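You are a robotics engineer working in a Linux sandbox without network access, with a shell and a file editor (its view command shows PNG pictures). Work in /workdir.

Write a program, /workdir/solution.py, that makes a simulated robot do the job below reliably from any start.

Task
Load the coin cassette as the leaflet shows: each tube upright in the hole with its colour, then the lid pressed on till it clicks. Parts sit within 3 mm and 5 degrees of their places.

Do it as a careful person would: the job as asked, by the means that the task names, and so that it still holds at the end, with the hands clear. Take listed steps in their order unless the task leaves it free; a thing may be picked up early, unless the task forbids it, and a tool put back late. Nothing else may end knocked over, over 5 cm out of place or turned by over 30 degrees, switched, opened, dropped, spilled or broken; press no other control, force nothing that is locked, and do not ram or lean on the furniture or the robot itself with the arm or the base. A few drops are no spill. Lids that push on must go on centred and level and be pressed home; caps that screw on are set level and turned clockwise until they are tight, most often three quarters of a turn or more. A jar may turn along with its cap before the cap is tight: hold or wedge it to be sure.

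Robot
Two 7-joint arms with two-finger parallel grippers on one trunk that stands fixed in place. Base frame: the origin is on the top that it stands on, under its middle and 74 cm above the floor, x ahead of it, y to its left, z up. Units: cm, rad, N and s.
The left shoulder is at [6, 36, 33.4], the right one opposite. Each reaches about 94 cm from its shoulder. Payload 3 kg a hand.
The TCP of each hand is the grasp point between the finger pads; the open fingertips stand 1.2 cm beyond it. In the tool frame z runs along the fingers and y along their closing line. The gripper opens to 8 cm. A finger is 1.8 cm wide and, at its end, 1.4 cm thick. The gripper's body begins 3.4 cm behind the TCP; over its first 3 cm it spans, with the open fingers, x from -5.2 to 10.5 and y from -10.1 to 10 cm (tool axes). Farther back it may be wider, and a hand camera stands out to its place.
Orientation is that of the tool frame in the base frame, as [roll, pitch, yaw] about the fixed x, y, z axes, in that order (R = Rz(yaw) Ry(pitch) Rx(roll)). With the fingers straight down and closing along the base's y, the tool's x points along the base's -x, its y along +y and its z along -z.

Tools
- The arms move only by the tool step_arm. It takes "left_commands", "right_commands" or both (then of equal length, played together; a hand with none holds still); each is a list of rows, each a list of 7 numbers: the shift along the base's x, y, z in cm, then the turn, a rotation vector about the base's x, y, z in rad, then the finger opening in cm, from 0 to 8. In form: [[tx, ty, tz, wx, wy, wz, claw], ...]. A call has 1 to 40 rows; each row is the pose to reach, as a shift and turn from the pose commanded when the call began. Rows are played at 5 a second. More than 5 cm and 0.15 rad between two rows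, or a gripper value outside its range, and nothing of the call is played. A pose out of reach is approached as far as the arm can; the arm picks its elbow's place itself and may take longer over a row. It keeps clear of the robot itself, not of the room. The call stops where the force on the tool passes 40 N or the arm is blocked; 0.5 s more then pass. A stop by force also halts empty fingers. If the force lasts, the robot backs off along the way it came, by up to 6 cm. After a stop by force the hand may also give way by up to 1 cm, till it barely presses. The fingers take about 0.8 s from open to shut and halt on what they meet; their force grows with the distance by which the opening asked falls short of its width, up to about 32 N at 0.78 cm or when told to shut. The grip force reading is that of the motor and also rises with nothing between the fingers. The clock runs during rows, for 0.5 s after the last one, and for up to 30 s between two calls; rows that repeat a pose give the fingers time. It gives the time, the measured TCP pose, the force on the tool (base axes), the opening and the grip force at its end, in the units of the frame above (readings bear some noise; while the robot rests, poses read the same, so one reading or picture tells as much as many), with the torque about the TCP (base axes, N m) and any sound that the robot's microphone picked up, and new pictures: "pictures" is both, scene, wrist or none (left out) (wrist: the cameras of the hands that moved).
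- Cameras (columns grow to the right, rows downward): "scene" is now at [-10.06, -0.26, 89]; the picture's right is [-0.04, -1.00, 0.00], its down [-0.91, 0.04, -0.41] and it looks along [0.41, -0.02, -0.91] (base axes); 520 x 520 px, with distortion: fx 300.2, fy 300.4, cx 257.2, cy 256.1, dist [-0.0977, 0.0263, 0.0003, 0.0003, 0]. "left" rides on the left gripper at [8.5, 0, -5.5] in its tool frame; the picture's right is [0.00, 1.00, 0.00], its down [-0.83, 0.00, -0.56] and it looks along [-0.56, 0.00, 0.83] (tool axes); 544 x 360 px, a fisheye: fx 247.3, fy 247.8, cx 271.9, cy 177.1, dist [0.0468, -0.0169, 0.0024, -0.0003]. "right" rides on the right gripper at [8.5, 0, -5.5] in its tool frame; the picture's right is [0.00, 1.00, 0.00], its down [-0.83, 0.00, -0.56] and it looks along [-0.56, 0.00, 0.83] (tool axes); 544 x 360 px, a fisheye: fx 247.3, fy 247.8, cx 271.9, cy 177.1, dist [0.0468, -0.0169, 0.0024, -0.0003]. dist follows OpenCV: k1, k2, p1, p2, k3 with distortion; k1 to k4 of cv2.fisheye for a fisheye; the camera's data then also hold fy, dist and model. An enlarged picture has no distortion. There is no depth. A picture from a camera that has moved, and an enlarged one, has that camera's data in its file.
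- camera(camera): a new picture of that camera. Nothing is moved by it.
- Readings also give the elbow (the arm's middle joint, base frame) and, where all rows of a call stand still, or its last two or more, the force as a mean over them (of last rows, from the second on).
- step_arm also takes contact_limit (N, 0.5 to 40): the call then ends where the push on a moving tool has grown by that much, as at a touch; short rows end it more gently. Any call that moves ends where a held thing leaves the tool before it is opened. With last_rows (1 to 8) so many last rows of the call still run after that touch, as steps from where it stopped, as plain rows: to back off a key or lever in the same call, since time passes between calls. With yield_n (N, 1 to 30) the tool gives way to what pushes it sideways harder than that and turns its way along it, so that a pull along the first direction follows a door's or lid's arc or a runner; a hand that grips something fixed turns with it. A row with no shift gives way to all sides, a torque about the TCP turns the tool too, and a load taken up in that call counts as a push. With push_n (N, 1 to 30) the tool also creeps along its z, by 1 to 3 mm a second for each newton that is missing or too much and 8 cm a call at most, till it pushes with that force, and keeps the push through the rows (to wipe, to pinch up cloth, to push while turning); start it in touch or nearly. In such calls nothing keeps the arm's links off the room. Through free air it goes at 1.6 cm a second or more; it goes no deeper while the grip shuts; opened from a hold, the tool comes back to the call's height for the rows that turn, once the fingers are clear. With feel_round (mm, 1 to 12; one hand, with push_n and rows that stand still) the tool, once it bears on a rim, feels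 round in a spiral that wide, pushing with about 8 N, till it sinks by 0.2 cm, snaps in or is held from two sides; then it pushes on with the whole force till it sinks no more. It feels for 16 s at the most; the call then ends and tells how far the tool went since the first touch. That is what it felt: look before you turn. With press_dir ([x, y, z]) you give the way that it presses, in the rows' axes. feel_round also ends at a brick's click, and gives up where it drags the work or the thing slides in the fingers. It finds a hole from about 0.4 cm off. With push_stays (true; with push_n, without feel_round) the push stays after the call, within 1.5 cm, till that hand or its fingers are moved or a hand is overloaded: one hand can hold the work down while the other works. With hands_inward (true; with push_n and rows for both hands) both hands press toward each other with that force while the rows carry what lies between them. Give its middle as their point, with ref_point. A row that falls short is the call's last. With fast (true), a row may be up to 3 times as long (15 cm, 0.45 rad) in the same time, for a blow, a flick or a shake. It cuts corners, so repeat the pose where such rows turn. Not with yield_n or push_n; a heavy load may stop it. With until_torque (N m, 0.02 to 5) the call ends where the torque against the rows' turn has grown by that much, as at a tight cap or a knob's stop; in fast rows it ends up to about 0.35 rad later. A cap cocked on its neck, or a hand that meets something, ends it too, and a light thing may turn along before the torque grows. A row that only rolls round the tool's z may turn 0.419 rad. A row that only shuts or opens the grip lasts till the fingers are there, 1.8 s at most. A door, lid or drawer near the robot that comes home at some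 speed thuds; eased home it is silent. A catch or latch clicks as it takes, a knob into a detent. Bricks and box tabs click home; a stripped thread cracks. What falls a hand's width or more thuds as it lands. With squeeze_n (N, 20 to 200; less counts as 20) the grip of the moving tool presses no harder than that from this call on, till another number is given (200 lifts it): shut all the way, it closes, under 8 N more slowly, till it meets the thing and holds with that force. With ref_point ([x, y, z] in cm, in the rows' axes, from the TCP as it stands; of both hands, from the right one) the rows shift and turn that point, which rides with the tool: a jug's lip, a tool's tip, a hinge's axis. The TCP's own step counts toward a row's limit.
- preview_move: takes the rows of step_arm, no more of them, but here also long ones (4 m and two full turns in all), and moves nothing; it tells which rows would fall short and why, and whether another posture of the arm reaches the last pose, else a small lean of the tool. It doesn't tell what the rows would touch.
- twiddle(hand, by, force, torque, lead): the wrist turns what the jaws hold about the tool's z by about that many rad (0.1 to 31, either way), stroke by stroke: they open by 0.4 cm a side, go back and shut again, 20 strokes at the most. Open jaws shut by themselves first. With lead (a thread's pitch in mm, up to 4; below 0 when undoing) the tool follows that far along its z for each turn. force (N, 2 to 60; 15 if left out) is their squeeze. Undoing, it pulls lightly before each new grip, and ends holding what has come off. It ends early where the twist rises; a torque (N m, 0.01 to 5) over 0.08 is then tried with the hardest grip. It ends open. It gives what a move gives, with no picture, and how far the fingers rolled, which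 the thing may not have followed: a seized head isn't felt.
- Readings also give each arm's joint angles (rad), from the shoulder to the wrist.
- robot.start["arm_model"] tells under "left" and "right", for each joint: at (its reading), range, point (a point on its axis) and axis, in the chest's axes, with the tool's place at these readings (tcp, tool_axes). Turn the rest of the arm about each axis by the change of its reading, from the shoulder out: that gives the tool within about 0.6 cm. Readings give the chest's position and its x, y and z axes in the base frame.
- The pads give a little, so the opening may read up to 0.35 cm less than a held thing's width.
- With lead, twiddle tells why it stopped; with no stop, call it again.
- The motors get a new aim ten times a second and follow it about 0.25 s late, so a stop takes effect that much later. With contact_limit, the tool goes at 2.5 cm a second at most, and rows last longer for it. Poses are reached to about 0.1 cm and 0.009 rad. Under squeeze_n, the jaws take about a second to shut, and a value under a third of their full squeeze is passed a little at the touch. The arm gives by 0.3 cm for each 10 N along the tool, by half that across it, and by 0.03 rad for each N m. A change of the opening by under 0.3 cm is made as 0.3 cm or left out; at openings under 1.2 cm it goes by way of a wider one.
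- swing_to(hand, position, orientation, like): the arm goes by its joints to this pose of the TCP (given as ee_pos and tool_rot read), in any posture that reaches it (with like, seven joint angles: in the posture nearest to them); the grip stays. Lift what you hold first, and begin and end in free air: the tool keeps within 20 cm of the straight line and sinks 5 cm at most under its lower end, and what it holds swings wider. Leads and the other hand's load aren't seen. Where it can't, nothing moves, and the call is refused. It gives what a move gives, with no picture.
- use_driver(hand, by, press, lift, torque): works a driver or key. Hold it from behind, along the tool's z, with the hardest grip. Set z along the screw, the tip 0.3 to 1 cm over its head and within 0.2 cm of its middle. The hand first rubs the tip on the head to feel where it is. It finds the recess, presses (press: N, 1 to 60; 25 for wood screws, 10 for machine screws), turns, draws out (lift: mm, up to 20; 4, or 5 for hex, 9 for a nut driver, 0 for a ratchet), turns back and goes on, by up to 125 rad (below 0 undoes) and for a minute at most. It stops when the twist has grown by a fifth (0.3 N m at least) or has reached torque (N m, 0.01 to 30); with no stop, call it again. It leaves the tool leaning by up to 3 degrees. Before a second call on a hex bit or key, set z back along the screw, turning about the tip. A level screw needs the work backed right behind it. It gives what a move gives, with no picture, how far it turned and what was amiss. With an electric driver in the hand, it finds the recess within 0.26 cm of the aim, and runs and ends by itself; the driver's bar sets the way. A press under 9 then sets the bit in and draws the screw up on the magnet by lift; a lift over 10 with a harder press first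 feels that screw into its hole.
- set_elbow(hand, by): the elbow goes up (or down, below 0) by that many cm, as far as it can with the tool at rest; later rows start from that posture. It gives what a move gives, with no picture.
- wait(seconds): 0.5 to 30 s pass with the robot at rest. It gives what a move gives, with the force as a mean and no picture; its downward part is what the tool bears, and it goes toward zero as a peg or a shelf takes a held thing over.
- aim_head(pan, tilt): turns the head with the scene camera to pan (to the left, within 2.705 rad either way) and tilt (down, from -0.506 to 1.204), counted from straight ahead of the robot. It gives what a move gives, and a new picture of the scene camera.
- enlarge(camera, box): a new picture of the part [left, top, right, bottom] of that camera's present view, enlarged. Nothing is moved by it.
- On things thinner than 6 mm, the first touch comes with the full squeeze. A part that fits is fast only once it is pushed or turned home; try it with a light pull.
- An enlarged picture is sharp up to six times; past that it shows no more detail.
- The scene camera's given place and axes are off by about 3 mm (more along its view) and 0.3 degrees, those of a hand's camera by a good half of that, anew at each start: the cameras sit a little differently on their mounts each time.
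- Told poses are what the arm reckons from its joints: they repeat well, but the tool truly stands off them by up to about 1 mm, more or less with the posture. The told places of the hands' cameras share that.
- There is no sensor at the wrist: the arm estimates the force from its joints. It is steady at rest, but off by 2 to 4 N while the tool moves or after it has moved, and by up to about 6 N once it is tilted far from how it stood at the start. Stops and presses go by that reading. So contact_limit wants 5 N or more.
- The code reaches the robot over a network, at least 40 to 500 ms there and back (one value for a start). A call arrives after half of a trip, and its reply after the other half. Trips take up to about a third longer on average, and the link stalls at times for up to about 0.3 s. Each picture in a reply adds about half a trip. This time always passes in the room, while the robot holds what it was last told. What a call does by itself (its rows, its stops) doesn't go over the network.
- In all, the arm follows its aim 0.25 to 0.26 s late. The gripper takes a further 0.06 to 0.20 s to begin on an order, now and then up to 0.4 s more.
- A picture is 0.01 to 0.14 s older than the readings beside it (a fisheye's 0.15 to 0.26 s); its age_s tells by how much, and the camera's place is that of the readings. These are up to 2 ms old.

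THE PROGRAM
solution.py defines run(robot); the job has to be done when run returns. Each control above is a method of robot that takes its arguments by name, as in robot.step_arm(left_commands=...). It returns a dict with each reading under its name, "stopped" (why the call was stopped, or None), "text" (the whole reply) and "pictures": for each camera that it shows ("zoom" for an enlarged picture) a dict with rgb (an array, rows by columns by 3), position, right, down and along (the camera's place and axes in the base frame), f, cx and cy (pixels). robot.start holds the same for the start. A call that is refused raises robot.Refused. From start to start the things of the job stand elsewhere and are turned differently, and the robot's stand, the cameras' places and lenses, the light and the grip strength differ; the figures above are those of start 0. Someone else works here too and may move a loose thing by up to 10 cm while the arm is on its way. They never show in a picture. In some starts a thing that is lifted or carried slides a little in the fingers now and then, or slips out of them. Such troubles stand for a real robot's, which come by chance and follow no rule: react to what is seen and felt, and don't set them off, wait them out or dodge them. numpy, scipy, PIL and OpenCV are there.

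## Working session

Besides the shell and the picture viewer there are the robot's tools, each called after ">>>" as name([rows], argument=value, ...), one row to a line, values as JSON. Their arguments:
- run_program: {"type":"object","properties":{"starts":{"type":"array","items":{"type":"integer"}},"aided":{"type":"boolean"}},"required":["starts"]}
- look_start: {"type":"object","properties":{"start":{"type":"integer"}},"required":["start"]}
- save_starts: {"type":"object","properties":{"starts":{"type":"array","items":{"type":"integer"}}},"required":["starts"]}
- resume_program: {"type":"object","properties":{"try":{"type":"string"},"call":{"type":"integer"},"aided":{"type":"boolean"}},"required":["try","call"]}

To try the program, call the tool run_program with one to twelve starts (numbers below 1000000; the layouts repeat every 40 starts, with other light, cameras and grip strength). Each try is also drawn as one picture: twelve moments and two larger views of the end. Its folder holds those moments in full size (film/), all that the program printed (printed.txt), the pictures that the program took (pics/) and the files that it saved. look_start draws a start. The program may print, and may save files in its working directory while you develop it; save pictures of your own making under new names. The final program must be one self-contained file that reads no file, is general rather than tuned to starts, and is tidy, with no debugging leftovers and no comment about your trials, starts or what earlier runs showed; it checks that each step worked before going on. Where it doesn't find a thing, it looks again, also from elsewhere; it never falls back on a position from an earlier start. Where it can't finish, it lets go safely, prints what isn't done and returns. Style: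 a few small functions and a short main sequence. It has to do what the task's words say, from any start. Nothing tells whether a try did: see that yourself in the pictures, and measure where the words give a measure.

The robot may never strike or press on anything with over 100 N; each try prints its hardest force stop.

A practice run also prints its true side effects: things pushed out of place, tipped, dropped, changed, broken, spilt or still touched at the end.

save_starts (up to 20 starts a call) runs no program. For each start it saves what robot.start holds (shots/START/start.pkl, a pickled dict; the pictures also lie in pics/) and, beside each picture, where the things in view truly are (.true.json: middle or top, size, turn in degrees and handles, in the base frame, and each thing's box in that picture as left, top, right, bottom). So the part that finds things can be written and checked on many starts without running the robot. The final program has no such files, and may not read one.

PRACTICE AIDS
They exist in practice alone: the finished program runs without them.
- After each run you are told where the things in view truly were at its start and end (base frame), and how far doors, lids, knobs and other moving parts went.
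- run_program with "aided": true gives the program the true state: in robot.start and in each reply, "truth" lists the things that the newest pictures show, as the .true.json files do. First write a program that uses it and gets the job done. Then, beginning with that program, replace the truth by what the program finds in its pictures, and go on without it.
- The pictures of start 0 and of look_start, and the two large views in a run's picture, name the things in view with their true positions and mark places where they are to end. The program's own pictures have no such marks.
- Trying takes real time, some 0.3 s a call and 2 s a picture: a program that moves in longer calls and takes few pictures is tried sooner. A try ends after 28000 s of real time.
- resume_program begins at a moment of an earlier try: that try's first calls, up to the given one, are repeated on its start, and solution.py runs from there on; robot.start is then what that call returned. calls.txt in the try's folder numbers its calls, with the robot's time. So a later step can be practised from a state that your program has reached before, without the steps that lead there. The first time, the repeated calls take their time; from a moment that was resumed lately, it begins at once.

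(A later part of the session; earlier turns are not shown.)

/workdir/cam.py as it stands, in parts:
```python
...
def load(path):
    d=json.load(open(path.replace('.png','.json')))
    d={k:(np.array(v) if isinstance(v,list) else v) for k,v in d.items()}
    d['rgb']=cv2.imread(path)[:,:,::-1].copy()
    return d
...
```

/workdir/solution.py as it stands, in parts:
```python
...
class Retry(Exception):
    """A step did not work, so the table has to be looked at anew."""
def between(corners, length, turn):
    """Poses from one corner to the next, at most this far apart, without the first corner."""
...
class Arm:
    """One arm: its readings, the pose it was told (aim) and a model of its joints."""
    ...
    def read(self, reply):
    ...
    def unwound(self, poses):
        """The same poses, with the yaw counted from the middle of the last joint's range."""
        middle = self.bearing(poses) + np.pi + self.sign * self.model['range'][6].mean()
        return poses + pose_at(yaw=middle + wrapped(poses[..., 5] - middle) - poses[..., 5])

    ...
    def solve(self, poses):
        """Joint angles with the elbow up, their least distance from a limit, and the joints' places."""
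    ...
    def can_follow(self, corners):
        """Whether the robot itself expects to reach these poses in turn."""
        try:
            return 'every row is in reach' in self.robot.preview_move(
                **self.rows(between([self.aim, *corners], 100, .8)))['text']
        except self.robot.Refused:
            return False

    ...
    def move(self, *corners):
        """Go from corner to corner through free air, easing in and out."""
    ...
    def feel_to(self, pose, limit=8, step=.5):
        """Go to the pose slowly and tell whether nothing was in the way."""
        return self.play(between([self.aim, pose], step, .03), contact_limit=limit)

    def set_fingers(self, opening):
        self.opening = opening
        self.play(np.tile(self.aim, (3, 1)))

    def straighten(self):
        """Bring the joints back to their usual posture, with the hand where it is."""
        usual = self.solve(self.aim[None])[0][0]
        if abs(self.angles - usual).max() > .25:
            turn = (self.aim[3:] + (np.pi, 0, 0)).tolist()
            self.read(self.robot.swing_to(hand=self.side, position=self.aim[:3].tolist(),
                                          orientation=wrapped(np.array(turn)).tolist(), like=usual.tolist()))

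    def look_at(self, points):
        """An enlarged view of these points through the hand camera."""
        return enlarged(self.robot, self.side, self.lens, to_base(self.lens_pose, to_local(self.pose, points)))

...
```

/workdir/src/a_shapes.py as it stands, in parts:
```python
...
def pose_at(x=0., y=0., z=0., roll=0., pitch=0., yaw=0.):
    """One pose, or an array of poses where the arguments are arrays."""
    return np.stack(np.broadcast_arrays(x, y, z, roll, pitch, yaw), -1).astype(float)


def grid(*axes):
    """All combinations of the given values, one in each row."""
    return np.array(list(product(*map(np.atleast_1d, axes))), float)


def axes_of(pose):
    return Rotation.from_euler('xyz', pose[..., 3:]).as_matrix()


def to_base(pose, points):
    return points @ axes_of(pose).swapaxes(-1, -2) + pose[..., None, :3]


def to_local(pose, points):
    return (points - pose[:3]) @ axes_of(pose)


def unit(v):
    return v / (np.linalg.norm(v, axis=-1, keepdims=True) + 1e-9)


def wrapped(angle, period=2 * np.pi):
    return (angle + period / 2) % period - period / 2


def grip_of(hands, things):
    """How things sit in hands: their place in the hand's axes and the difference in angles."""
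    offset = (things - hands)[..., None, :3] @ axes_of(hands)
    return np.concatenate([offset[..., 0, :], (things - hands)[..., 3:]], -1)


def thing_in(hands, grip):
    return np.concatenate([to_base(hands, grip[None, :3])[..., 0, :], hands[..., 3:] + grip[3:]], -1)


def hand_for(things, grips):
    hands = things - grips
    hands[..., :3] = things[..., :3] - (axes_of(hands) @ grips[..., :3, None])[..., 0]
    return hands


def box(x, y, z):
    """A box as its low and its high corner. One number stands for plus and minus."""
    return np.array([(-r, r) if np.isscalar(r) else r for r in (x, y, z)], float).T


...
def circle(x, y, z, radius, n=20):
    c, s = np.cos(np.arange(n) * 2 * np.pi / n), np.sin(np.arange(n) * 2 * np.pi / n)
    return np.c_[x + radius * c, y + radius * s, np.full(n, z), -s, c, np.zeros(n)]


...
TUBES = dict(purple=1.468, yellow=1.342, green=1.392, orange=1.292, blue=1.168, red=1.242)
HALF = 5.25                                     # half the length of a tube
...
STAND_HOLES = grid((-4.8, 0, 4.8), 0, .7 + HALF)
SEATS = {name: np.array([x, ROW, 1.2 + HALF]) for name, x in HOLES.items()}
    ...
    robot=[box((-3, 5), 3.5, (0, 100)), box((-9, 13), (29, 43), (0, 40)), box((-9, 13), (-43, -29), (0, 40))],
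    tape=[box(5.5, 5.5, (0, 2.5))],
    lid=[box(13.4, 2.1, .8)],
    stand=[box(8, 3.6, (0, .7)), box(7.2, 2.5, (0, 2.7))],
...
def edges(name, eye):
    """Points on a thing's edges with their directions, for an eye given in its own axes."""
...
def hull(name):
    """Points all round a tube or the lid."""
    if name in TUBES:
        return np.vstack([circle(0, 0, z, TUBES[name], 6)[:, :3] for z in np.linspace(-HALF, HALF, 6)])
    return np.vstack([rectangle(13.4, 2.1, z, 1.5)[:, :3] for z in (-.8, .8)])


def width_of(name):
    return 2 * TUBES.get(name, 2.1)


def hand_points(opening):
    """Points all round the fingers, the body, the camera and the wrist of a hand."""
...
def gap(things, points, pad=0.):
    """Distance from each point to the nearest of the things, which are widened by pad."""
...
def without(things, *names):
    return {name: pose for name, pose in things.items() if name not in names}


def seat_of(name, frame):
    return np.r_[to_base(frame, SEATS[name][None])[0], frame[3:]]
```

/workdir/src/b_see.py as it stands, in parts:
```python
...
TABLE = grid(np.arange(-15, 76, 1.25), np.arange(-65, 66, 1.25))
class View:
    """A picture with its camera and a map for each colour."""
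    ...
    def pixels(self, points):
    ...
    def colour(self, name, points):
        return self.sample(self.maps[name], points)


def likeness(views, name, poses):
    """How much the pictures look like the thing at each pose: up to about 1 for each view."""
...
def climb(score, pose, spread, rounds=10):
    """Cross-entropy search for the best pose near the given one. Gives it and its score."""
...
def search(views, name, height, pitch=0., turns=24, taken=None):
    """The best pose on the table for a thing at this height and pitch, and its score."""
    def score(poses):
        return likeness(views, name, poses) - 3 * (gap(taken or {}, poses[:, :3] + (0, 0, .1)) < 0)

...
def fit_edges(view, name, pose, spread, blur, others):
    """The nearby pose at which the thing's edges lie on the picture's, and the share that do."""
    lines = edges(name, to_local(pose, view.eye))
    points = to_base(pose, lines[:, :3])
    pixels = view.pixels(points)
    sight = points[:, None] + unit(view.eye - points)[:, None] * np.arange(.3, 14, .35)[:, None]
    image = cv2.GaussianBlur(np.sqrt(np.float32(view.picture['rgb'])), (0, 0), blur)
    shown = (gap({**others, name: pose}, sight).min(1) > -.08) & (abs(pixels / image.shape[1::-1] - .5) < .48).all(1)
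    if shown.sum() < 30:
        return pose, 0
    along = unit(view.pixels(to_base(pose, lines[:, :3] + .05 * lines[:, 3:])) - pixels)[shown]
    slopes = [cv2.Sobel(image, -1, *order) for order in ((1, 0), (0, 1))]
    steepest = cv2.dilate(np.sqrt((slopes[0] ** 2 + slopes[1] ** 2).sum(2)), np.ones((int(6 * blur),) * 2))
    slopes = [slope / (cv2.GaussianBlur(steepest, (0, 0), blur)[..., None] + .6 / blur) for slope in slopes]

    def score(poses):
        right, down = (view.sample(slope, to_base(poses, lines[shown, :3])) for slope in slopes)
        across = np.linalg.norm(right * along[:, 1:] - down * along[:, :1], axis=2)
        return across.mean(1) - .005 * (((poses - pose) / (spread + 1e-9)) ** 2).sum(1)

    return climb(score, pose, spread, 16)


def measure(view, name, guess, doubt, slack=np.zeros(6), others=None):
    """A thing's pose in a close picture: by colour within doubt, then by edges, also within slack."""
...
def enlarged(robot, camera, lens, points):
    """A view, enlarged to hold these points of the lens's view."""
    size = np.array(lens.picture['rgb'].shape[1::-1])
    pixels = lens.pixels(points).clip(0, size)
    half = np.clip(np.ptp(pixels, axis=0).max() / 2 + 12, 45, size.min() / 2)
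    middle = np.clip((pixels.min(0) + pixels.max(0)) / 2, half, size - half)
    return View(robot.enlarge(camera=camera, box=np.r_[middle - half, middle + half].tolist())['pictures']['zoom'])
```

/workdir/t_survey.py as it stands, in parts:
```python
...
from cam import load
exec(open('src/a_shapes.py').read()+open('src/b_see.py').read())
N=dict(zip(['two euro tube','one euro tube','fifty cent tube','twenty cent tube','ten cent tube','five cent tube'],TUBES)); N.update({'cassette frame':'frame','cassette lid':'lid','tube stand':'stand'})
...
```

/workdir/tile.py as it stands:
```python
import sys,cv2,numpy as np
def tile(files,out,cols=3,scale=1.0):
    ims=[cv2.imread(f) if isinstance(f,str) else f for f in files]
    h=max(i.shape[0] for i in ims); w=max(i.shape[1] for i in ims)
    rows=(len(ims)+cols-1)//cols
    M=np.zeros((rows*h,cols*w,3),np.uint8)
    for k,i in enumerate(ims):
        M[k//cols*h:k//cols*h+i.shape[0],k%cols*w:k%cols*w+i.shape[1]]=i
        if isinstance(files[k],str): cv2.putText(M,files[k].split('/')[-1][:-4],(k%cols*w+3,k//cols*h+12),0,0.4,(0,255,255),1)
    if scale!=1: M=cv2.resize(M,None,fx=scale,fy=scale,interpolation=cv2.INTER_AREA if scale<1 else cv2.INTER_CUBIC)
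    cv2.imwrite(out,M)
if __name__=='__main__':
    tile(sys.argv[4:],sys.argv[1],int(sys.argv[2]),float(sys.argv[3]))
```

```bash
cd /workdir && python - <<'E'
s=open('src/a_shapes.py').read()
s=s.replace("    tape=[box(5.5, 5.5, (0, 2.5))],\n","    hand=[box(5.2, 10.1, (3.4, 9)), box(1, (1.5, 3.8), (-1.2, 3.4)), box(1, (-3.8, -1.5), (-1.2, 3.4))],\n    tape=[box(6, 6, (0, 2.5))],\n")
s=s.replace("    hands = things - grips\n","    hands = things - grips\n    hands[..., 4] = wrapped(hands[..., 4])\n")
open('src/a_shapes.py','w').write(s)
s=open('src/b_see.py').read()
s=s.replace("- 3 * (gap(taken or {}, poses[:, :3] + (0, 0, .1)) < 0)","- (gap(taken or {}, poses[:, :3] * (1, 1, 0) + (0, 0, .3), 1) < 0)")
s=s.replace("    sight = points[:, None] + unit(view.eye - points)[:, None] * np.arange(.3, 14, .35)[:, None]\n","    sight = points[:, None] + (view.eye - points)[:, None] * np.linspace(.015, .8, 60)[:, None]\n")
open('src/b_see.py','w').write(s)
E
cat > src/d_scene.py <<'E'


# ---------------------------------------------------------------- the table

UP = pose_at(z=1)


def coin_vote(view, name, pose):
    """Above 0 where the label and the end faces say that a tube's coin is at its z end."""
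    def share(colour, points):
        return view.colour(colour, to_base(pose, points)[None]).mean()

    r, eye = TUBES[name], unit(to_local(pose, view.eye))
    angles = np.arctan2(eye[1], eye[0]) + np.linspace(-1.3, 1.3, 14)
    band = np.array([(r * np.cos(a), r * np.sin(a), z) for a in angles for z in (3.8, 4.2, 4.6)])
    face = np.vstack([circle(0, 0, np.sign(eye[2]) * HALF, k * r)[:, :3] for k in (.2, .4, .6)])
    label = share('grey', band) - share('grey', band * (1, 1, -1))
    return 3 * label * np.hypot(*eye[:2]) + eye[2] * (1 - 2 * share(name, face)) * (share(name, band * (1, 1, 0)) > .3)


class Scene:
    """The poses of the things that a set of views shows."""

    def __init__(self, views):
        self.views, self.things, self.seated = views, {}, []
        for name, turns, least in (('frame', 36, 1), ('leaflet', 24, .8), ('tape', 1, .6),
                                   ('stand 1', 24, .8), ('stand 2', 24, .8)):
            self.keep(name, *search(views, name.split()[0], 0, 0, turns, self.things), least)
        fixed = dict(self.things)
        for name in SEATS:
            self.keep(name, *self.find(name, fixed), .8 if name == 'lid' else .35)
        mat = TABLE[self.bare(TABLE[None])[0]]
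        self.things.update(table=pose_at(), robot=pose_at(), wall=pose_at(np.percentile(mat[:, 0], 99) + 3))

    def keep(self, name, pose, score, least):
        if score > least:
            self.things[name] = pose

    def bare(self, points):
        """Whether some view shows the bare mat at each of these rows of points."""
        return np.max([view.colour('mat', points[..., :2] @ np.eye(2, 3)) for view in self.views], 0) > .6

    def find(self, name, fixed):
        """The best of the poses in which a tube or the lid can rest, and its score."""
        def near(pose, doubt):
            return climb(lambda poses: likeness(self.views, name, poses), pose, doubt, 6)

        if name == 'lid':
            found = [search(self.views, name, .8, 0, 36, fixed)]
        else:
            found = [search(self.views, name, HALF, 0, 1, fixed), search(self.views, name, TUBES[name], np.pi / 2, 24, fixed)]
            found += [near(pose_at(*hole), pose_at(.2, .2))
                      for stand in fixed if stand.startswith('stand') for hole in to_base(fixed[stand], STAND_HOLES)]
        best = max(found, key=lambda pose_score: pose_score[1])
        if 'frame' in fixed:
            seat = seat_of(name, fixed['frame'])
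            pose, score = near(seat, pose_at(.1, .1))
            if score > max(best[1], .35) and np.linalg.norm(pose[:2] - seat[:2]) < 1:
                self.seated.append(name)
                return pose, score
        return best


def survey(robot, arms, head, thorough=False):
    """Look over the table from the head and the resting hands, and from more places if thorough."""
    views = [enlarged(robot, 'scene', head, grid((-2, 62), (-10 * arm.sign, 54 * arm.sign), 0)) for arm in arms]
    for arm in arms:
        views.append(arm.look_at(grid((6, 54), (55 * arm.sign, 5 * arm.sign), 0)))
        for lookout in (pose_at(4, -38 * arm.sign), pose_at(10, -20 * arm.sign, pitch=.5))[:2 * thorough]:
            arm.move(arm.rest + lookout)
            views.append(View(robot.camera(camera=arm.side)['pictures'][arm.side]))
        arm.move(arm.rest)
    return Scene(views)


def inspect(robot, arms, head, scene, name):
    """Enlarge a tube that is not standing, to learn just how it lies and which end is its top."""
    pose = scene.things[name]
    corners = to_base(pose, hull(name) * 1.3)
    views = [enlarged(robot, 'scene', head, corners)] + [arm.look_at(corners) for arm in arms]
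    pose, _ = climb(lambda poses: likeness(views, name, poses), pose, pose_at(.4, .4, .3, 0, .08, .05))
    if abs(pose[4] - np.pi / 2) < .12:
        pose[2], pose[4] = TUBES[name], np.pi / 2
    votes = [coin_vote(view, name, climb(lambda poses: likeness([view], name, poses), pose, pose_at(.2, .2))[0])
             for view in views]
    scene.things[name] = pose if sum(votes) > 0 else pose - pose_at(pitch=np.pi)
E
cat > src/e_plan.py <<'E'


# ---------------------------------------------------------------- planning

LOOK_HEIGHT = 14                                # of the TCP over a thing, before it is grasped
CHANCE = np.random.default_rng(1)


def opening_for(name):
    return width_of(name) + 2.4


def grips_for(name):
    """Ways to hold a thing, by kind: fit for its seat, to set it up elsewhere, to lay it anew."""
    def ways(degrees, spots):
        grips = pose_at(pitch=np.radians(np.repeat(degrees, len(spots))))
        grips[:, :3] = -(axes_of(grips) @ np.tile(spots, (len(degrees), 1))[..., None])[..., 0]
        return grips

    if name == 'lid':
        return [ways([0], grid(0, 0, .65)), ways([0, -15, 15, 30], grid((0, -4, 4, -8, 8), 0, .65))]
    leans = np.array([15, 30, 40, 50, 55, 60, 75, 90, 105, 120, 130])
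    return [ways([0], grid(0, 0, 3.05)), ways(np.r_[0, leans[:5], -leans[:5]], grid(0, 0, 2.75)),
            ways(np.r_[leans[5:], -leans[5:]], grid(0, 0, (0, -2.6, 2.6)))]


def off_the_table(hands):
    """The same poses, raised where the fingertips would touch the table."""
    lowest = .3 + 1.2 * np.cos(hands[..., 4]) + .9 * abs(np.sin(hands[..., 4]))
    return hands + pose_at(z=np.maximum(lowest - hands[..., 2], 0))


def awkwardness(arm, things, hands, opening):
    """A cost for each hand pose, infinite where it is out of reach or would touch something."""
    cost = np.full(len(hands), np.inf)
    _, room, joints = arm.solve(hands)
    forearm = np.linspace(joints[:, 3], joints[:, 4], 4, axis=1)[:, 2:]
    fit = (room > .15) & (abs(hands[:, 4]) < 1) & (gap(without(things, 'robot'), forearm).min(1) > 7)
    if fit.any():
        points = to_base(hands[fit], hand_points(opening))
        cost[fit] = 4 * (.6 - room[fit]).clip(0) + abs(hands[fit, 4]) + .2 * CHANCE.random(fit.sum())
        for pad, price in ((.6, np.inf), (1.4, 2), (3, 1)):
            cost[fit] += np.where(gap(things, points, pad).min(1) < 0, price, 0)
    return cost


def grasps(arms, things, name, grips):
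    """The ways to take a thing with one of these grips, easiest first: (arm, hand pose, grip)."""
    pose, found = things[name], []
    if name in TUBES and abs(np.sin(pose[4])) < .1:
        turned = pose + pose_at(yaw=np.arange(24) * np.pi / 12)
    else:
        turned = np.array([pose, pose * (1, 1, 1, 1, -1, 1) + pose_at(yaw=np.pi)])
    turned, grips = np.repeat(turned, len(grips), 0), np.tile(grips, (len(turned), 1))
    for arm in arms:
        poses = arm.unwound(turned)
        hands = off_the_table(hand_for(poses, grips))
        cost = awkwardness(arm, without(things, name), hands, opening_for(name))
        cost[gap({name: pose}, to_base(hands, hand_points(opening_for(name)))).min(1) < .15] = np.inf
        cost += .02 * np.linalg.norm(hands[:, :2] - arm.shoulder[:2], axis=1) + .1 * np.linalg.norm(grips[:, :3], axis=1)
        found += [(cost[k], arm, hands[k], grip_of(hands[k], poses[k])) for k in np.flatnonzero(cost < np.inf)]
    return [way[1:] for way in sorted(found, key=lambda way: way[0])]


def ways_to_seat(arm, things, name, grip):
    """Ways to the seat, easiest first: (the thing's pose there, the hand's pose beside it for a look)."""
    frame, others = things['frame'], without(things, name)
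    aside, rises = (10, (6.5,)) if name == 'lid' else (7, (5.5, 13))
    turn, side, rise = grid((0, np.pi), (-1, 1), rises).T
    seats = arm.unwound(seat_of(name, frame) + pose_at(yaw=turn))
    hands = hand_for(seats, grip)
    besides = hands + pose_at(*np.outer(axes_of(frame)[:2, 1], side * aside), rise)
    cost = sum(awkwardness(arm, others, poses, opening_for(name)) for poses in (hands, besides)) + side + rise / 3
    cost[gap(others, to_base(thing_in(besides, grip), hull(name)), 1.5).min(1) < 1] = np.inf
    return [(seats[k], besides[k]) for k in np.argsort(cost) if cost[k] < np.inf]


def ways_to_spot(arm, scene, name, grip, near):
    """Ways to set a thing down on the bare mat, easiest first: (its pose there, the hand's pose over it)."""
    others = without(scene.things, name)
    pitch = 0 if name == 'lid' else np.pi / 2 * np.round(wrapped(grip[4]) / np.radians(114)).clip(-1, 1)
    height = .8 if name == 'lid' else TUBES[name] if pitch else HALF
    spots = arm.unwound(grid(np.arange(18, 52, 4), np.arange(-36, 37, 4), height, 0, pitch, np.arange(12) * np.pi / 6))
    outline = to_base(spots, hull(name)[::3])
    room = gap(without(others, 'table'), outline * (1, 1, 0) + (0, 0, .5)).min(1)
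    cost = .05 * np.linalg.norm(spots[:, :2] - near[:2], axis=1) - .7 * room.clip(0, 8)
    best = np.argsort(cost + 99 * ((room < 2.5) | ~scene.bare(outline).all(1)))[:300]
    hands = hand_for(spots[best], grip)
    cost = cost[best] + awkwardness(arm, others, off_the_table(hands), opening_for(name)) + abs(hands[:, 5] - near[5]) / 3
    return [(spots[best[k]], hands[k] + 6 * UP) for k in np.argsort(cost) if cost[k] < np.inf]


def route(arm, things, start, goal, load=None, lowest=18):
    """Corners of a clear way up, across and down to the goal, as low as may be, or None."""
    points = hand_points(8) if load is None else np.r_[hand_points(5), load]
    levels = [level for level in (9, 12, 15, 18, 24, 32, 41) if level >= lowest]
    ends = [[np.r_[pose[:2], z, pose[3:]] for z in {max(pose[2], level) for level in levels}] for pose in (start, goal)]
    ways = [[a, b] for a, b in product(*ends)]
    ways += [[a, np.r_[hub, max(a[2], b[2]), (a + b)[3:] / 2], b] for a, b in ways for hub in grid((28, 38), (-24, 0, 24))]

    def length(way):
        return np.linalg.norm(np.diff([start, *way, goal], axis=0)[:, :3], axis=1).sum() + 8 * len(way)

    for way in sorted(ways, key=length):
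        swept = to_base(np.r_[[way[0]], between(way, 2, .15)], points)
        if gap(things, np.r_[swept, swept - (0, 0, 2)], 1).min() > 0:
            if arm.solve(between([start, *way, goal], 5, .3))[1].min() > .1:
                return way + [goal]
    return None


def over(hand):
    return np.r_[hand[:2], max(LOOK_HEIGHT, hand[2] + 5.5), hand[3:]]


def load_of(name, grip):
    return to_base(grip, hull(name))


def plan(arms, scene, name):
    """The next move for a thing: to its seat, or else to where it is better to take."""
    things, kinds = scene.things, grips_for(name)
    for kind, grips in enumerate(kinds):
        for arm, hand, grip in grasps(arms, things, name, grips)[:12]:
            there = route(arm, things, arm.rest, over(hand))
            if not there or not arm.can_follow(there + [hand]):
                continue
            ends = ways_to_spot(arm, scene, name, grip, hand) if kind else ways_to_seat(arm, things, name, grip)
            for end, look in ends[:8]:
                if kind and not any(grasps(arms, {**things, name: end}, name, better) for better in kinds[:kind]):
                    continue
                onward = route(arm, without(things, name), hand, look, load_of(name, grip), 0)
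                if onward and arm.can_follow(there + [hand] + onward + [hand_for(end, grip)]):
                    return arm, there, grip, onward, end if kind else None
    raise Retry(f'{name}: no way to reach it')
E
cat > src/f_steps.py <<'E'


# ---------------------------------------------------------------- the steps


def pick_up(arm, scene, name, there, grip):
    """Go over the thing, look where it is now, and take it. Gives the grip."""
    arm.opening = opening_for(name)
    arm.move(*there)
    guess = np.r_[scene.things[name][:3], arm.aim[3:] + grip[3:]]
    standing = name in TUBES and abs(np.sin(guess[4])) < .1
    view = arm.look_at(to_base(guess, hull(name) * 1.3))
    pose = measure(view, name, guess, pose_at(.5, .5, yaw=0 if standing else .04),
                   others={**without(scene.things, name, 'table'), 'hand': arm.pose})
    if np.linalg.norm(pose[:2] - guess[:2]) > 2:
        raise Retry(f'{name}: it was moved')
    hand = hand_for(pose, grip)
    arm.move(np.r_[hand[:2], arm.aim[2], hand[3:]])
    if not arm.feel_to(hand):
        raise Retry(f'{name}: something is in the way of the fingers')
    arm.set_fingers(0)
    if abs(arm.width - width_of(name)) > .4:
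        raise Retry(f'{name}: the fingers did not get it')


def find_in_hand(arm, name, grip):
    """How the thing sits in the fingers now."""
    guess = thing_in(arm.pose, grip)
    view = arm.look_at(to_base(guess, hull(name) * (1.2, 1.2, 1.4)))
    doubt = pose_at(.3, .3, .2, 0, .02) if name == 'lid' else pose_at(.3, .3, .8, 0, .08)
    slack = pose_at(roll=.004, yaw=.004 * (name == 'lid'))
    return grip_of(arm.pose, measure(view, name, guess, doubt, slack, {'hand': arm.pose}))


def find_frame(arm, scene, name, grip):
    """The frame's pose as the hand camera sees it from beside."""
    guess = scene.things['frame']
    seat = seat_of(name, guess)
    view = arm.look_at(to_base(np.r_[seat[:2], 0, guess[3:]], grid((-11, 11), (-5, 5), (0, 5))))
    others = {**without(scene.things, 'frame', 'table'), 'hand': arm.pose, name: thing_in(arm.pose, grip)}
    return measure(view, 'frame', guess, pose_at(.4, .4, yaw=.015), pose_at(z=.2, roll=.004, pitch=.004), others)


def let_go(arm, name):
    arm.set_fingers(opening_for(name))
    arm.move(over(arm.aim))


def set_down(arm, name, grip, spot):
    """Lower the held thing straight and level onto the mat, and let go."""
    grip = find_in_hand(arm, name, grip)
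    hand = hand_for(spot, grip)
    arm.move(hand + 3 * UP)
    arm.feel_to(off_the_table(hand - .5 * UP), 6, .2)
    let_go(arm, name)


def line_up(arm, scene, name, grip):
    """Bring the held thing over its seat. Gives the hand's pose at the seat and the grip."""
    grip = find_in_hand(arm, name, grip)
    scene.things['frame'] = find_frame(arm, scene, name, grip)
    seat = seat_of(name, scene.things['frame'])
    seat[3:] = 0, 0, arm.aim[5] + wrapped(seat[5] - arm.aim[5], np.pi)
    hand = hand_for(seat, grip)
    rise = 6.5 if name == 'lid' else 5.5
    height = max(arm.aim[2], hand[2] + rise)
    arm.move(np.r_[arm.aim[:2], height, hand[3:]], np.r_[hand[:2], height, hand[3:]], hand + rise * UP)
    return hand, grip


def insert(arm, scene, name, grip):
    hand, grip = line_up(arm, scene, name, grip)
    if not arm.feel_to(hand + .2 * UP, 8, .25):
        raise Retry(f'{name}: it does not go in')
    let_go(arm, name)


def press_lid(arm, scene, grip):
    hand, grip = line_up(arm, scene, 'lid', grip)
    arm.move(hand + 2.5 * UP)
    arm.feel_to(hand - .3 * UP, 8, .15)
    if arm.pose[2] > hand[2] + .5:
        raise Retry('lid: it does not go on')
    arm.feel_to(arm.aim - 1.5 * UP, 25, .05)
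    let_go(arm, 'lid')


def go_to_rest(arm, things):
    if abs(arm.aim - arm.rest).max() > .3:
        arm.move(*(route(arm, things, arm.aim, arm.rest, lowest=18 if things else 41) or [over(arm.aim), arm.rest]))
    arm.set_fingers(8)
    arm.straighten()


def run(robot):
    arms = [Arm(robot, side) for side in ('left', 'right')]
    for arm in arms:
        go_to_rest(arm, {})
    head = View(robot.aim_head(pan=0, tilt=1.1)['pictures']['scene'])
    for _ in range(12):
        scene = survey(robot, arms, head)
        missing = [name for name in SEATS if name not in scene.seated]
        if not missing:
            break
        name = missing[0]
        if name in TUBES and abs(scene.things[name][4]) > .1:
            inspect(robot, arms, head, scene, name)
        arm, there, grip, onward, spot = plan(arms, scene, name)
        pick_up(arm, scene, name, there, grip)
        arm.move(*onward)
        if spot is not None:
            set_down(arm, name, grip, spot)
        elif name == 'lid':
            press_lid(arm, scene, grip)
        else:
            insert(arm, scene, name, grip)
        go_to_rest(arm, without(scene.things, name))
E
cat > src/z_dbg.py <<'E'


# ---- development hooks
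import time as _t, pickle as _pk
np.set_printoptions(precision=2, suppress=True, linewidth=200)
_LOG = open('log.txt', 'w'); _N = [0]; _T0 = _t.time()
def _log(*a):
    print(f'[{_N[0]} {_t.time()-_T0:.0f}s]', *a, file=_LOG, flush=True)
class _Spy:
    def __init__(s, r): s._r = r; s.start = r.start; s.Refused = r.Refused
    def __getattr__(s, n):
        def f(**k):
            _N[0] += 1
            r = getattr(s._r, n)(**k)
            if n == 'step_arm':
                h = 'left' if 'left_commands' in k else 'right'
                o = {a: b for a, b in k.items() if 'commands' not in a}
                if o or r['stopped'] or r.get('heard') or k[h + '_commands'][-1][6] == 0:
                    _log('  step', h, o, r[h + '_ee_pos'], 'F', r[h + '_force'], 'w', r[h + '_width'], r['stopped'] or '', r.get('heard') or '')
            if n == 'preview_move' and 'every row is in reach' not in r['text']: _log('  preview', r['text'][:160])
            return r
        return f
_fit = fit_edges
def fit_edges(view, name, pose, spread, blur, others):
    p, q = _fit(view, name, pose, spread, blur, others)
    _log('  fit', name, blur, pose.round(3).tolist(), '->', p.round(3).tolist(), f'q={q:.2f}')
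    _pk.dump((view.picture, name, pose, spread, blur, others, p), open(f'fit_{_N[0]:03d}_{name}_{blur}.pkl', 'wb'))
    return p, q
_keep = Scene.keep
def keep(s, name, pose, score, least):
    s.__dict__.setdefault('txt', []).append(f'{name} {score:.2f} ({pose[0]:.1f},{pose[1]:.1f},{pose[2]:.1f} p{np.degrees(pose[4]):.0f} y{np.degrees(pose[5]):.0f})'); _keep(s, name, pose, score, least)
Scene.keep = keep
_survey = survey
def survey(*a, **k):
    s = _survey(*a, **k); _log('SURVEY', '; '.join(s.txt), s.seated, 'wall', s.things['wall'][0]); _pk.dump([v.picture for v in s.views], open(f'views_{_N[0]:03d}.pkl', 'wb')); return s
_plan = plan
def plan(arms, scene, name):
    p = _plan(arms, scene, name); _log('PLAN', name, p[0].side, 'there', *p[1], 'grip', p[2], 'onward', *p[3], 'spot', p[4]); return p
_vote = coin_vote
def coin_vote(*a):
    v = _vote(*a); _log('  vote', a[1], a[2], round(v, 2)); return v
_fih = find_in_hand
def find_in_hand(*a, **k):
    g = _fih(*a, **k); _log('  in hand', a[1], a[2].round(3).tolist(), '->', g.round(3).tolist()); return g
_ri = Retry.__init__
def _rinit(s, *a): _ri(s, *a); _log('RETRY', *a)
Retry.__init__ = _rinit
_run = run
def run(robot): _run(_Spy(robot)); _log('END')
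E
cat > build.sh <<'E'
#!/bin/sh
cat src/a_*.py src/b_*.py src/c_*.py src/d_*.py src/e_*.py src/f_*.py > prog.py
if [ "$1" = clean ]; then cp prog.py solution.py; else cat prog.py src/z_dbg.py $1 > solution.py; fi
python -c "import ast;ast.parse(open('solution.py').read())" && wc -l prog.py
E
chmod +x build.sh; ./build.sh
cat > t_plan.py <<'E'
import glob,json,time,sys,pickle
from cam import load
exec(open('prog.py').read())
np.set_printoptions(precision=1,suppress=True,linewidth=200)
class R:
    Refused=Exception
    def preview_move(s,**k): assert len(list(k.values())[0])<=40; return dict(text='every row is in reach')
for d in sorted(glob.glob('runs/009_start*')):
    r=R(); r.start=pickle.load(open(f'shots/{d[14:]}/start.pkl','rb')); arms=[Arm(r,s) for s in('left','right')]
    for a in arms: a.aim=a.rest
    t0=time.time(); sc=Scene([View(load(f'{d}/pics/{f}.png')) for f in('009_zoom','007_left','008_right')]); s=f'{d[14:]} {time.time()-t0:.1f}s '
    for n in SEATS:
        t0=time.time()
        try:
            a,there,grip,onward,spot=plan(arms,sc,n); s+=f"{n[0]}:{a.side[0]}{len(there)}{len(onward)} z{max(p[2] for p in onward):.0f}"+(f" a{np.degrees(grip[4]):.0f}->{spot[:2]}" if spot is not None else '')
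        except Exception as e: s+=f'{n} FAIL {e!r}'
        s+=f' {time.time()-t0:.1f}s | '
    print(s,flush=True)
E
python t_plan.py
```

```text
815 prog.py
0 7.8s p:r34 z15 0.3s | y:r33 z15 0.1s | g:l33 z41 a-30->[ 26. -12.] 1.1s | o:r33 z24 0.6s | b:l33 z15 0.1s | r:r33 z24 0.8s | l:l33 z20 0.1s | 
13 7.7s p:l33 z18 a90->[26.  4.] 0.7s | y:r33 z15 0.1s | g:l43 z14 a-30->[ 18. -20.] 0.4s | o:r33 z18 0.1s | b:l33 z15 0.1s | r:r33 z24 0.3s | l:l33 z20 0.1s | 
14 7.6s p:l33 z14 a-55->[ 18. -16.] 0.2s | y:l33 z14 a40->[50. 36.] 0.4s | g:l33 z15 0.1s | o:r33 z18 0.1s | b:l34 z18 0.2s | r:r33 z24 0.2s | l:r33 z20 0.1s | 
15 8.0s p:l33 z15 0.1s | y:r33 z15 0.1s | g:r33 z14 a-55->[ 34. -36.] 0.3s | o:r34 z15 0.3s | b:l33 z18 0.1s | r:r33 z18 0.2s | l:l33 z20 0.1s | 
23 7.7s p:l33 z15 0.1s | y:r34 z18 0.3s | green FAIL Retry('green: no way to reach it') 0.3s | o:r33 z24 0.4s | b:l33 z15 0.1s | r:r33 z24 0.2s | l:l33 z20 0.1s | 
24 7.8s p:l33 z18 0.2s | yellow FAIL Retry('yellow: no way to reach it') 0.1s | g:r33 z15 0.1s | o:r33 z15 0.1s | b:l34 z15 0.2s | r:r33 z24 0.1s | l:l33 z20 0.1s | 
25 7.4s p:l34 z18 0.5s | y:r33 z14 a-40->[22. 28.] 0.4s | green FAIL Retry('green: no way to reach it') 1.0s | o:r33 z15 0.1s | b:l33 z15 0.1s | r:r33 z18 0.1s | l:l33 z41 0.5s | 
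27 7.8s p:l33 z18 0.2s | y:r34 z15 0.2s | g:r33 z32 a55->[38. 28.] 2.1s | o:l34 z18 0.5s | b:l33 z24 0.3s | r:l33 z24 0.7s | l:l33 z20 0.1s | 
29 8.0s p:l33 z32 0.3s | y:r34 z18 0.3s | g:r33 z14 a40->[ 38. -36.] 0.5s | o:r33 z15 0.1s | b:l33 z14 a-40->[ 26. -36.] 0.3s | r:l33 z24 0.8s | l:l33 z20 0.1s | 
4 7.6s p:l33 z15 0.1s | yellow FAIL Retry('yellow: no way to reach it') 0.1s | g:l33 z24 0.4s | o:r33 z22 0.1s | b:l33 z18 0.1s | r:l33 z24 0.8s | l:l43 z9 a15->[18. -4.] 0.3s | 
5 8.9s p:l44 z18 0.5s | y:r33 z14 a0->[30. 20.] 0.9s | g:l33 z15 0.1s | orange FAIL Retry('orange: no way to reach it') 1.2s | b:l33 z15 0.1s | r:r33 z24 0.3s | l:l34 z18 a0->[46. 24.] 1.4s | 
7 8.9s p:l33 z14 a-15->[ 22. -28.] 0.4s | y:l33 z15 0.1s | g:r33 z24 a-50->[46. 32.] 2.1s | o:l33 z15 0.3s | b:l33 z15 0.1s | r:l33 z24 0.4s | l:l33 z9 a30->[18.  8.] 0.3s | 
```

>>> run_program(starts=[2,6])

```text
start 2: the program crashed; ended at 57 s after 28 calls; force stops 0; side effects: tube two euro is still touched; picture: runs/011_start2/film.png
truly, at the start (base frame, cm): cassette frame middle [37.3, 2.4, 6.4], turned -83.0 degrees; two euro tube middle [51.7, -30.9, 5.3], turned -78.0 degrees; one euro tube middle [22.9, 8.7, 5.3], turned -49.0 degrees; fifty cent tube middle [43.3, -17.0, 5.3], turned -174.0 degrees; twenty cent tube middle [39.7, 24.2, 6.0], turned -46.0 degrees; ten cent tube middle [35.4, -19.8, 6.0], turned -109.0 degrees; five cent tube middle [38.4, 28.9, 6.0], turned -57.0 degrees; cassette lid middle [17.5, -11.9, 0.8], turned -95.0 degrees; leaflet middle [59.4, -0.2, 13.3], turned -87.0 degrees; tube stand middle [38.4, 28.9, 1.4], turned -74.0 degrees; tube stand middle [34.6, -24.5, 1.4], turned -100.0 degrees
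truly, at the end (base frame, cm): cassette frame middle [37.3, 2.4, 6.4], turned -83.0 degrees; two euro tube middle [36.5, 10.8, 9.6], turned -86.0 degrees; one euro tube middle [22.9, 8.7, 5.3], turned -49.0 degrees; fifty cent tube middle [43.3, -17.0, 5.3], turned -174.0 degrees; twenty cent tube middle [39.7, 24.2, 6.0], turned -46.0 degrees; ten cent tube middle [35.4, -19.8, 6.0], turned -109.0 degrees; five cent tube middle [38.4, 28.9, 6.0], turned -57.0 degrees; cassette lid middle [17.5, -11.9, 0.8], turned -95.0 degrees; tube stand middle [38.4, 28.9, 1.4], turned -74.0 degrees; leaflet middle [59.4, -0.2, 13.3], turned -87.0 degrees; tube stand middle [34.6, -24.5, 1.4], turned -100.0 degrees
Traceback (most recent call last):
  File "solution.py", line 864, in run
    def run(robot): _run(_Spy(robot)); _log('END')
                    ~~~~^^^^^^^^^^^^^
  File "solution.py", line 814, in run
    insert(arm, scene, name, grip)
    ~~~~~~^^^^^^^^^^^^^^^^^^^^^^^^
  File "solution.py", line 772, in insert
    raise Retry(f'{name}: it does not go in')
<run_path>.Retry: purple: it does not go in

start 6: the program crashed; ended at 95 s after 70 calls; force stops 0; side effects: none; picture: runs/011_start6/film.png
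truly, at the start (base frame, cm): cassette frame middle [45.0, 0.9, 6.4], turned -90.0 degrees; two euro tube middle [22.0, -36.0, 5.3], turned -65.0 degrees; one euro tube middle [16.2, 1.2, 5.3], turned -172.0 degrees; twenty cent tube middle [33.6, 16.1, 6.0], turned -64.0 degrees; ten cent tube middle [45.0, -28.0, 6.0], turned -91.0 degrees; five cent tube middle [33.7, 20.9, 6.0], turned -75.0 degrees; cassette lid middle [27.2, -6.6, 0.8], turned -70.0 degrees; leaflet middle [61.9, -9.9, 13.3], turned -90.0 degrees; tube stand middle [33.7, 20.9, 1.4], turned -92.0 degrees; tube stand middle [45.7, -32.7, 1.4], turned -82.0 degrees
truly, at the end (base frame, cm): cassette frame middle [45.0, 0.9, 6.4], turned -90.0 degrees; two euro tube middle [27.0, -35.8, 5.3], turned -50.0 degrees; one euro tube middle [16.2, 1.2, 5.3], turned -172.0 degrees; fifty cent tube middle [16.7, -45.2, 5.3], turned -159.0 degrees; twenty cent tube middle [33.6, 16.1, 6.0], turned -64.0 degrees; ten cent tube middle [45.0, -28.0, 6.0], turned -91.0 degrees; five cent tube middle [33.7, 20.9, 6.0], turned -75.0 degrees; cassette lid middle [27.2, -6.6, 0.8], turned -70.0 degrees
Traceback (most recent call last):
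  File "solution.py", line 864, in run
    def run(robot): _run(_Spy(robot)); _log('END')
                    ~~~~^^^^^^^^^^^^^
  File "solution.py", line 806, in run
    arm, there, grip, onward, spot = plan(arms, scene, name)
                                     ~~~~^^^^^^^^^^^^^^^^^^^
  File "solution.py", line 853, in plan
    p = _plan(arms, scene, name); _log('PLAN', name, p[0].side, 'there', *p[1], 'grip', p[2], 'onward', *p[3], 'spot', p[4]); return p
  File "solution.py", line 698, in plan
    raise Retry(f'{name}: no way to reach it')
<run_path>.Retry: purple: no way to reach it
```

```bash
cd /workdir && cut -c1-420 runs/011_start2/log.txt; echo; cut -c1-300 runs/011_start6/log.txt
cat > ov.py <<'E'
import sys,pickle,glob
from tile import tile
exec(open('prog.py').read())
def overlay(f,pose=None):
    pic,name,p0,spread,blur,others,p=pickle.load(open(f,'rb')); v=View(pic)
    if pose is not None: p=pose
    im=(255*(pic['rgb']/255.)**.65).astype(np.uint8)[:,:,::-1].copy()
    P=to_base(p,edges(name,to_local(p,v.eye))[:,:3]); sight=P[:,None]+(v.eye-P)[:,None]*np.linspace(.015,.8,60)[:,None]
    for u in v.pixels(P[gap({**others,name:p},sight).min(1)>-.08]):
        if (abs(u)<2000).all(): cv2.circle(im,tuple(int(round(a*16)) for a in u),12,(0,0,255) if name!='red' else (255,255,0),-1,cv2.LINE_AA,4)
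    cv2.putText(im,f[5:-8],(3,12),0,.4,(0,255,255)); return im
if __name__=='__main__': tile([overlay(f) for f in sys.argv[1:]],'v/a.png',3)
E
python ov.py runs/011_start2/fit*1.3.pkl runs/011_start6/fit*1.3.pkl
```

```text
[12 19s] SURVEY frame 4.48 (37.3,2.6,0.0 p0 y277); leaflet 2.21 (50.2,-1.1,0.0 p0 y3); tape 1.38 (66.0,-47.9,0.0 p0 y0); stand 1 2.07 (34.4,-24.2,0.0 p0 y79); stand 2 1.85 (38.3,28.9,0.0 p0 y285); purple 0.68 (52.2,-30.5,5.2 p0 y0); yellow 1.66 (22.9,8.8,5.2 p0 y0); green 2.24 (43.3,-16.8,5.2 p0 y0); orange 0.86 (39.2,23.8,6.0 p0 y0); blue 1.27 (35.3,-19.6,6.0 p0 y0); red 1.30 (38.0,28.3,6.0 p0 y0); lid 2.72 (17.6,-1
[14 24s] PLAN purple right there [ 34.   -55.    41.     0.    -0.6    3.14] [ 52.16 -30.51  18.     0.     0.     4.97] [ 52.16 -30.51  14.     0.     0.     4.97] grip [ 0.    0.   -3.05  0.    0.    0.  ] onward [ 52.16 -30.51  24.     0.     0.     4.97] [29.62 11.18 24.    0.    0.    4.83] [29.62 11.18 15.    0.    0.    4.83] spot None
[17 28s]   fit purple 4 [51.629, -31.216, 5.25, 0.0, 0.0, 4.974] -> [51.824, -31.208, 5.25, 0.0, 0.0, 4.974] q=0.61
[17 29s]   fit purple 1.3 [51.824, -31.208, 5.25, 0.0, 0.0, 4.974] -> [51.821, -31.22, 5.25, 0.0, 0.0, 4.974] q=0.63
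[19 31s]   step right {'contact_limit': 8} [51.86, -31.21, 8.28] F [-1.5, 1.2, 0.5] w 5.29  
[20 32s]   step right {} [51.84, -31.22, 8.28] F [-2.0, 1.0, 0.5] w 2.92  
[21 34s]   step right {} [52.19, -30.51, 24.01] F [-2.0, 0.3, -4.2] w 2.92  
[22 37s]   step right {} [29.61, 11.14, 24.02] F [-0.6, 0.0, -2.1] w 2.92  
[23 38s]   step right {} [29.6, 11.17, 14.95] F [-0.8, 0.8, -3.4] w 2.92  
[24 39s]   fit purple 4 [29.44, 12.742, 10.304, 0.004, -0.044, 4.833] -> [29.519, 12.18, 10.5, 0.004, -0.054, 4.833] q=0.56
[24 39s]   fit purple 1.3 [29.519, 12.18, 10.5, 0.004, -0.054, 4.833] -> [29.583, 12.179, 10.534, 0.006, -0.052, 4.833] q=0.46
[24 39s]   in hand purple [0.0, 0.0, -3.05, 0.0, 0.0, 0.0] -> [-0.995, 0.089, -4.418, 0.003, -0.054, 0.0]
[25 40s]   fit frame 4 [37.652, 2.311, 0.0, 0.0, 0.0, 4.86] -> [37.467, 2.025, 0.0, 0.0, 0.0, 4.851] q=0.57
[25 41s]   fit frame 1.3 [37.467, 2.025, 0.0, 0.0, 0.0, 4.851] -> [37.403, 2.007, -0.014, -0.002, 0.003, 4.848] q=0.64
[26 42s]   step right {} [29.62, 11.14, 16.31] F [-1.9, 0.2, -4.1] w 2.92  
[27 43s]   step right {} [36.66, 10.25, 16.32] F [-0.3, 1.1, -4.0] w 2.92  
[28 46s]   step right {'contact_limit': 8} [36.57, 10.31, 12.62] F [-0.3, 0.1, -2.8] w 2.92 stopped in row 18 (right hand): the force on the tool changed by as much as was asked; the commanded pose now lies on the row's line, as far along as the tool got 
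[28 46s] RETRY purple: it does not go in

[13 20s] SURVEY frame 5.04 (45.0,1.2,0.0 p0 y270); leaflet 2.25 (52.6,-10.0,0.0 p0 y1); tape 1.36 (65.7,-57.5,0.0 p0 y0); stand 1 2.02 (33.6,21.0,0.0 p0 y89); stand 2 1.59 (45.5,-32.4,0.0 p0 y97); purple 1.57 (21.8,-35.8,5.2 p0 y0); yellow 1.72 (16.4,1.4,5.2 p0 y0); green 0.74 (16.6,-45.3,5.2 p0 y0)
[14 24s]   preview left hand would fall short: row 5, 6, 7 (row 5: the arm would meet the other arm; short by 8.9 cm and 0.314 rad; no clear posture reaches the last pose from her
[15 25s]   preview left hand would fall short: row 6, 7, 8 (row 6: the arm would meet the other arm; short by 7.6 cm and 0.279 rad; no clear posture reaches the last pose from her
[16 25s]   preview left hand would fall short: row 5, 6, 7 (row 5: the arm would meet the other arm; short by 8.9 cm and 0.279 rad; no clear posture reaches the last pose from her
[17 26s]   preview left hand would fall short: row 5, 6, 7 (row 5: the arm would meet the other arm; short by 8.9 cm and 0.262 rad; no clear posture reaches the last pose from her
[18 26s]   preview left hand would fall short: row 6, 7, 8 (row 6: the arm would meet the other arm; short by 7.4 cm and 0.297 rad; no clear posture reaches the last pose from her
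[19 27s]   preview left hand would fall short: row 6 (row 6: the arm would meet the other arm; short by 2.8 cm and 0.105 rad; another posture of the arm reaches the last pose)
[20 28s]   preview left hand would fall short: row 6, 7, 8 (row 6: the arm would meet the other arm; short by 2.1 cm and 0.087 rad; another posture of the arm reaches the last pos
[21 28s]   preview left hand would fall short: row 5 (row 5: the arm would meet the other arm; short by 3.0 cm and 0.087 rad; no clear posture reaches the last pose from here; it 
[23 29s] PLAN purple left there [34.   55.   41.    0.   -0.6   3.14] [ 21.84 -35.78  18.     0.     0.52   0.26] [ 21.84 -35.78  14.     0.     0.52   0.26] grip [ 1.37  0.   -2.38  0.   -0.52  0.  ] onward [ 21.84 -35.78  12.     0.     0.52   0.26] [ 26.   -36.    14.     0.     0.52   0.52] [ 26
[27 35s]   fit purple 4 [21.519, -35.959, 5.25, 0.0, 0.0, 0.262] -> [21.361, -35.858, 5.25, 0.0, 0.0, 0.262] q=0.71
[27 36s]   fit purple 1.3 [21.361, -35.858, 5.25, 0.0, 0.0, 0.262] -> [21.357, -35.864, 5.25, 0.0, 0.0, 0.262] q=0.68
[29 38s]   step left {'contact_limit': 8} [21.3, -35.88, 7.95] F [0.3, 0.4, 2.0] w 5.29  
[30 40s]   step left {} [21.31, -35.9, 7.99] F [0.7, -0.7, 2.5] w 2.9  
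[31 41s]   step left {} [21.8, -35.82, 11.96] F [1.5, -0.2, -5.1] w 2.9  
[32 43s]   step left {} [26.02, -35.96, 14.05] F [0.1, -0.9, -4.2] w 2.9  
[33 44s]   fit purple 4 [26.195, -35.66, 11.205, -0.002, 0.126, 0.522] -> [26.061, -35.746, 10.859, -0.002, 0.108, 0.522] q=0.77
[33 44s]   fit purple 1.3 [26.061, -35.746, 10.859, -0.002, 0.108, 0.522] -> [26.053, -35.753, 10.862, -0.002, 0.104, 0.522] q=0.75
[33 44s]   in hand purple [1.375, 0.0, -2.382, 0.0, -0.524, 0.0] -> [1.693, 0.167, -2.705, -0.001, -0.414, 0.0]
[34 45s]   step left {} [25.72, -36.36, 11.38] F [0.8, 0.5, -3.4] w 2.9  
[35 49s]   step left {'contact_limit': 6} [25.7, -36.42, 8.02] F [0.5, -0.5, 1.0] w 2.9  
[46 68s] SURVEY frame 5.02 (45.0,1.1,0.0 p0 y270); leaflet 2.25 (52.6,-10.0,0.0 p0 y0); tape 1.35 (65.7,-57.5,0.0 p0 y0); stand 1 2.01 (33.6,21.0,0.0 p0 y269); stand 2 1.59 (45.5,-32.4,0.0 p0 y97); purple 1.46 (27.2,-35.7,5.2 p0 y0); yellow 1.70 (16.4,1.4,5.2 p0 y0); green 0.73 (16.6,-45.3,5.2 p0 y0
[47 71s]   preview left hand would fall short: row 5 (row 5: the arm would meet the other arm; short by 4.7 cm and 0.14 rad; no clear posture reaches the last pose from here; it d
[48 72s]   preview left hand would fall short: row 6 (row 6: the arm would meet the other arm; short by 2.1 cm and 0.087 rad; another posture of the arm reaches the last pose)
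[49 72s]   preview left hand would fall short: row 5 (row 5: the arm would meet the other arm; short by 2.8 cm and 0.087 rad; another posture of the arm reaches the last pose)
[50 73s]   preview left hand would fall short: row 3 (row 3: the arm would meet the other arm; short by 4.0 cm and 0.052 rad; no clear posture reaches the last pose from here; it 
[51 73s]   preview left hand would fall short: row 6 (row 6: the arm would meet the other arm; short by 3.1 cm and 0.122 rad; another posture of the arm reaches the last pose)
[52 74s]   preview left hand would fall short: row 4 (row 4: the arm would meet the other arm; short by 4.3 cm and 0.087 rad; no clear posture reaches the last pose from here; it 
[53 74s]   preview left hand would fall short: row 3 (row 3: the arm would meet the other arm; short by 4.1 cm and 0.07 rad; another posture of the arm reaches the last pose)
[54 75s]   preview left hand would fall short: row 5 (row 5: the arm would meet the other arm; short by 4.5 cm and 0.122 rad; no clear posture reaches the last pose from here; it 
[55 75s]   preview left hand would fall short: row 6 (row 6: the arm would meet the other arm; short by 2.8 cm and 0.105 rad; another posture of the arm reaches the last pose)
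[56 76s]   preview left hand would fall short: row 5 (row 5: the arm would meet the other arm; short by 2.9 cm and 0.105 rad; another posture of the arm reaches the last pose)
[57 76s]   preview left hand would fall short: row 4 (row 4: the arm would meet the other arm; short by 4.5 cm and 0.105 rad; no clear posture reaches the last pose from here; it 
[58 77s]   preview left hand would fall short: row 7 (row 7: the arm would meet the other arm; short by 2.6 cm and 0.122 rad; another posture of the arm reaches the last pose)
[59 77s]   preview left hand would fall short: row 4 (row 4: the arm would meet the other arm; short by 4.3 cm and 0.087 rad; no clear posture reaches the last pose from here; it 
[60 78s]   preview left hand would fall short: row 4 (row 4: the arm would meet the other arm; short by 4.2 cm and 0.07 rad; another posture of the arm reaches the last pose)
[61 78s]   preview left hand would fall short: row 5 (row 5: the arm would meet the other arm; short by 4.5 cm and 0.122 rad; no clear posture reaches the last pose from here; it 
[62 79s]   preview left hand would fall short: row 3 (row 3: the arm would meet the other arm; short by 4.0 cm and 0.052 rad; no clear posture reaches the last pose from here; it 
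[63 79s]   preview left hand would fall short: row 5 (row 5: the arm would meet the other arm; short by 2.9 cm and 0.105 rad; another posture of the arm reaches the last pose)
[64 80s]   preview left hand would fall short: row 5 (row 5: the arm would meet the other arm; short by 4.7 cm and 0.14 rad; another posture of the arm reaches the last pose)
[65 80s]   preview left hand would fall short: row 4 (row 4: the arm would meet the other arm; short by 4.5 cm and 0.105 rad; no clear posture reaches the last pose from here; it 
[66 81s]   preview left hand would fall short: row 7 (row 7: the arm would meet the other arm; short by 2.6 cm and 0.122 rad; another posture of the arm reaches the last pose)
[67 81s]   preview left hand would fall short: row 5 (row 5: the arm would meet the other arm; short by 2.8 cm and 0.087 rad; another posture of the arm reaches the last pose)
[68 82s]   preview left hand would fall short: row 6 (row 6: the arm would meet the other arm; short by 2.1 cm and 0.087 rad; another posture of the arm reaches the last pose)
[69 82s]   preview left hand would fall short: row 6 (row 6: the arm would meet the other arm; short by 2.8 cm and 0.105 rad; another posture of the arm reaches the last pose)
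[70 83s]   preview left hand would fall short: row 6 (row 6: the arm would meet the other arm; short by 3.1 cm and 0.122 rad; another posture of the arm reaches the last pose)
[70 83s] RETRY purple: no way to reach it
```

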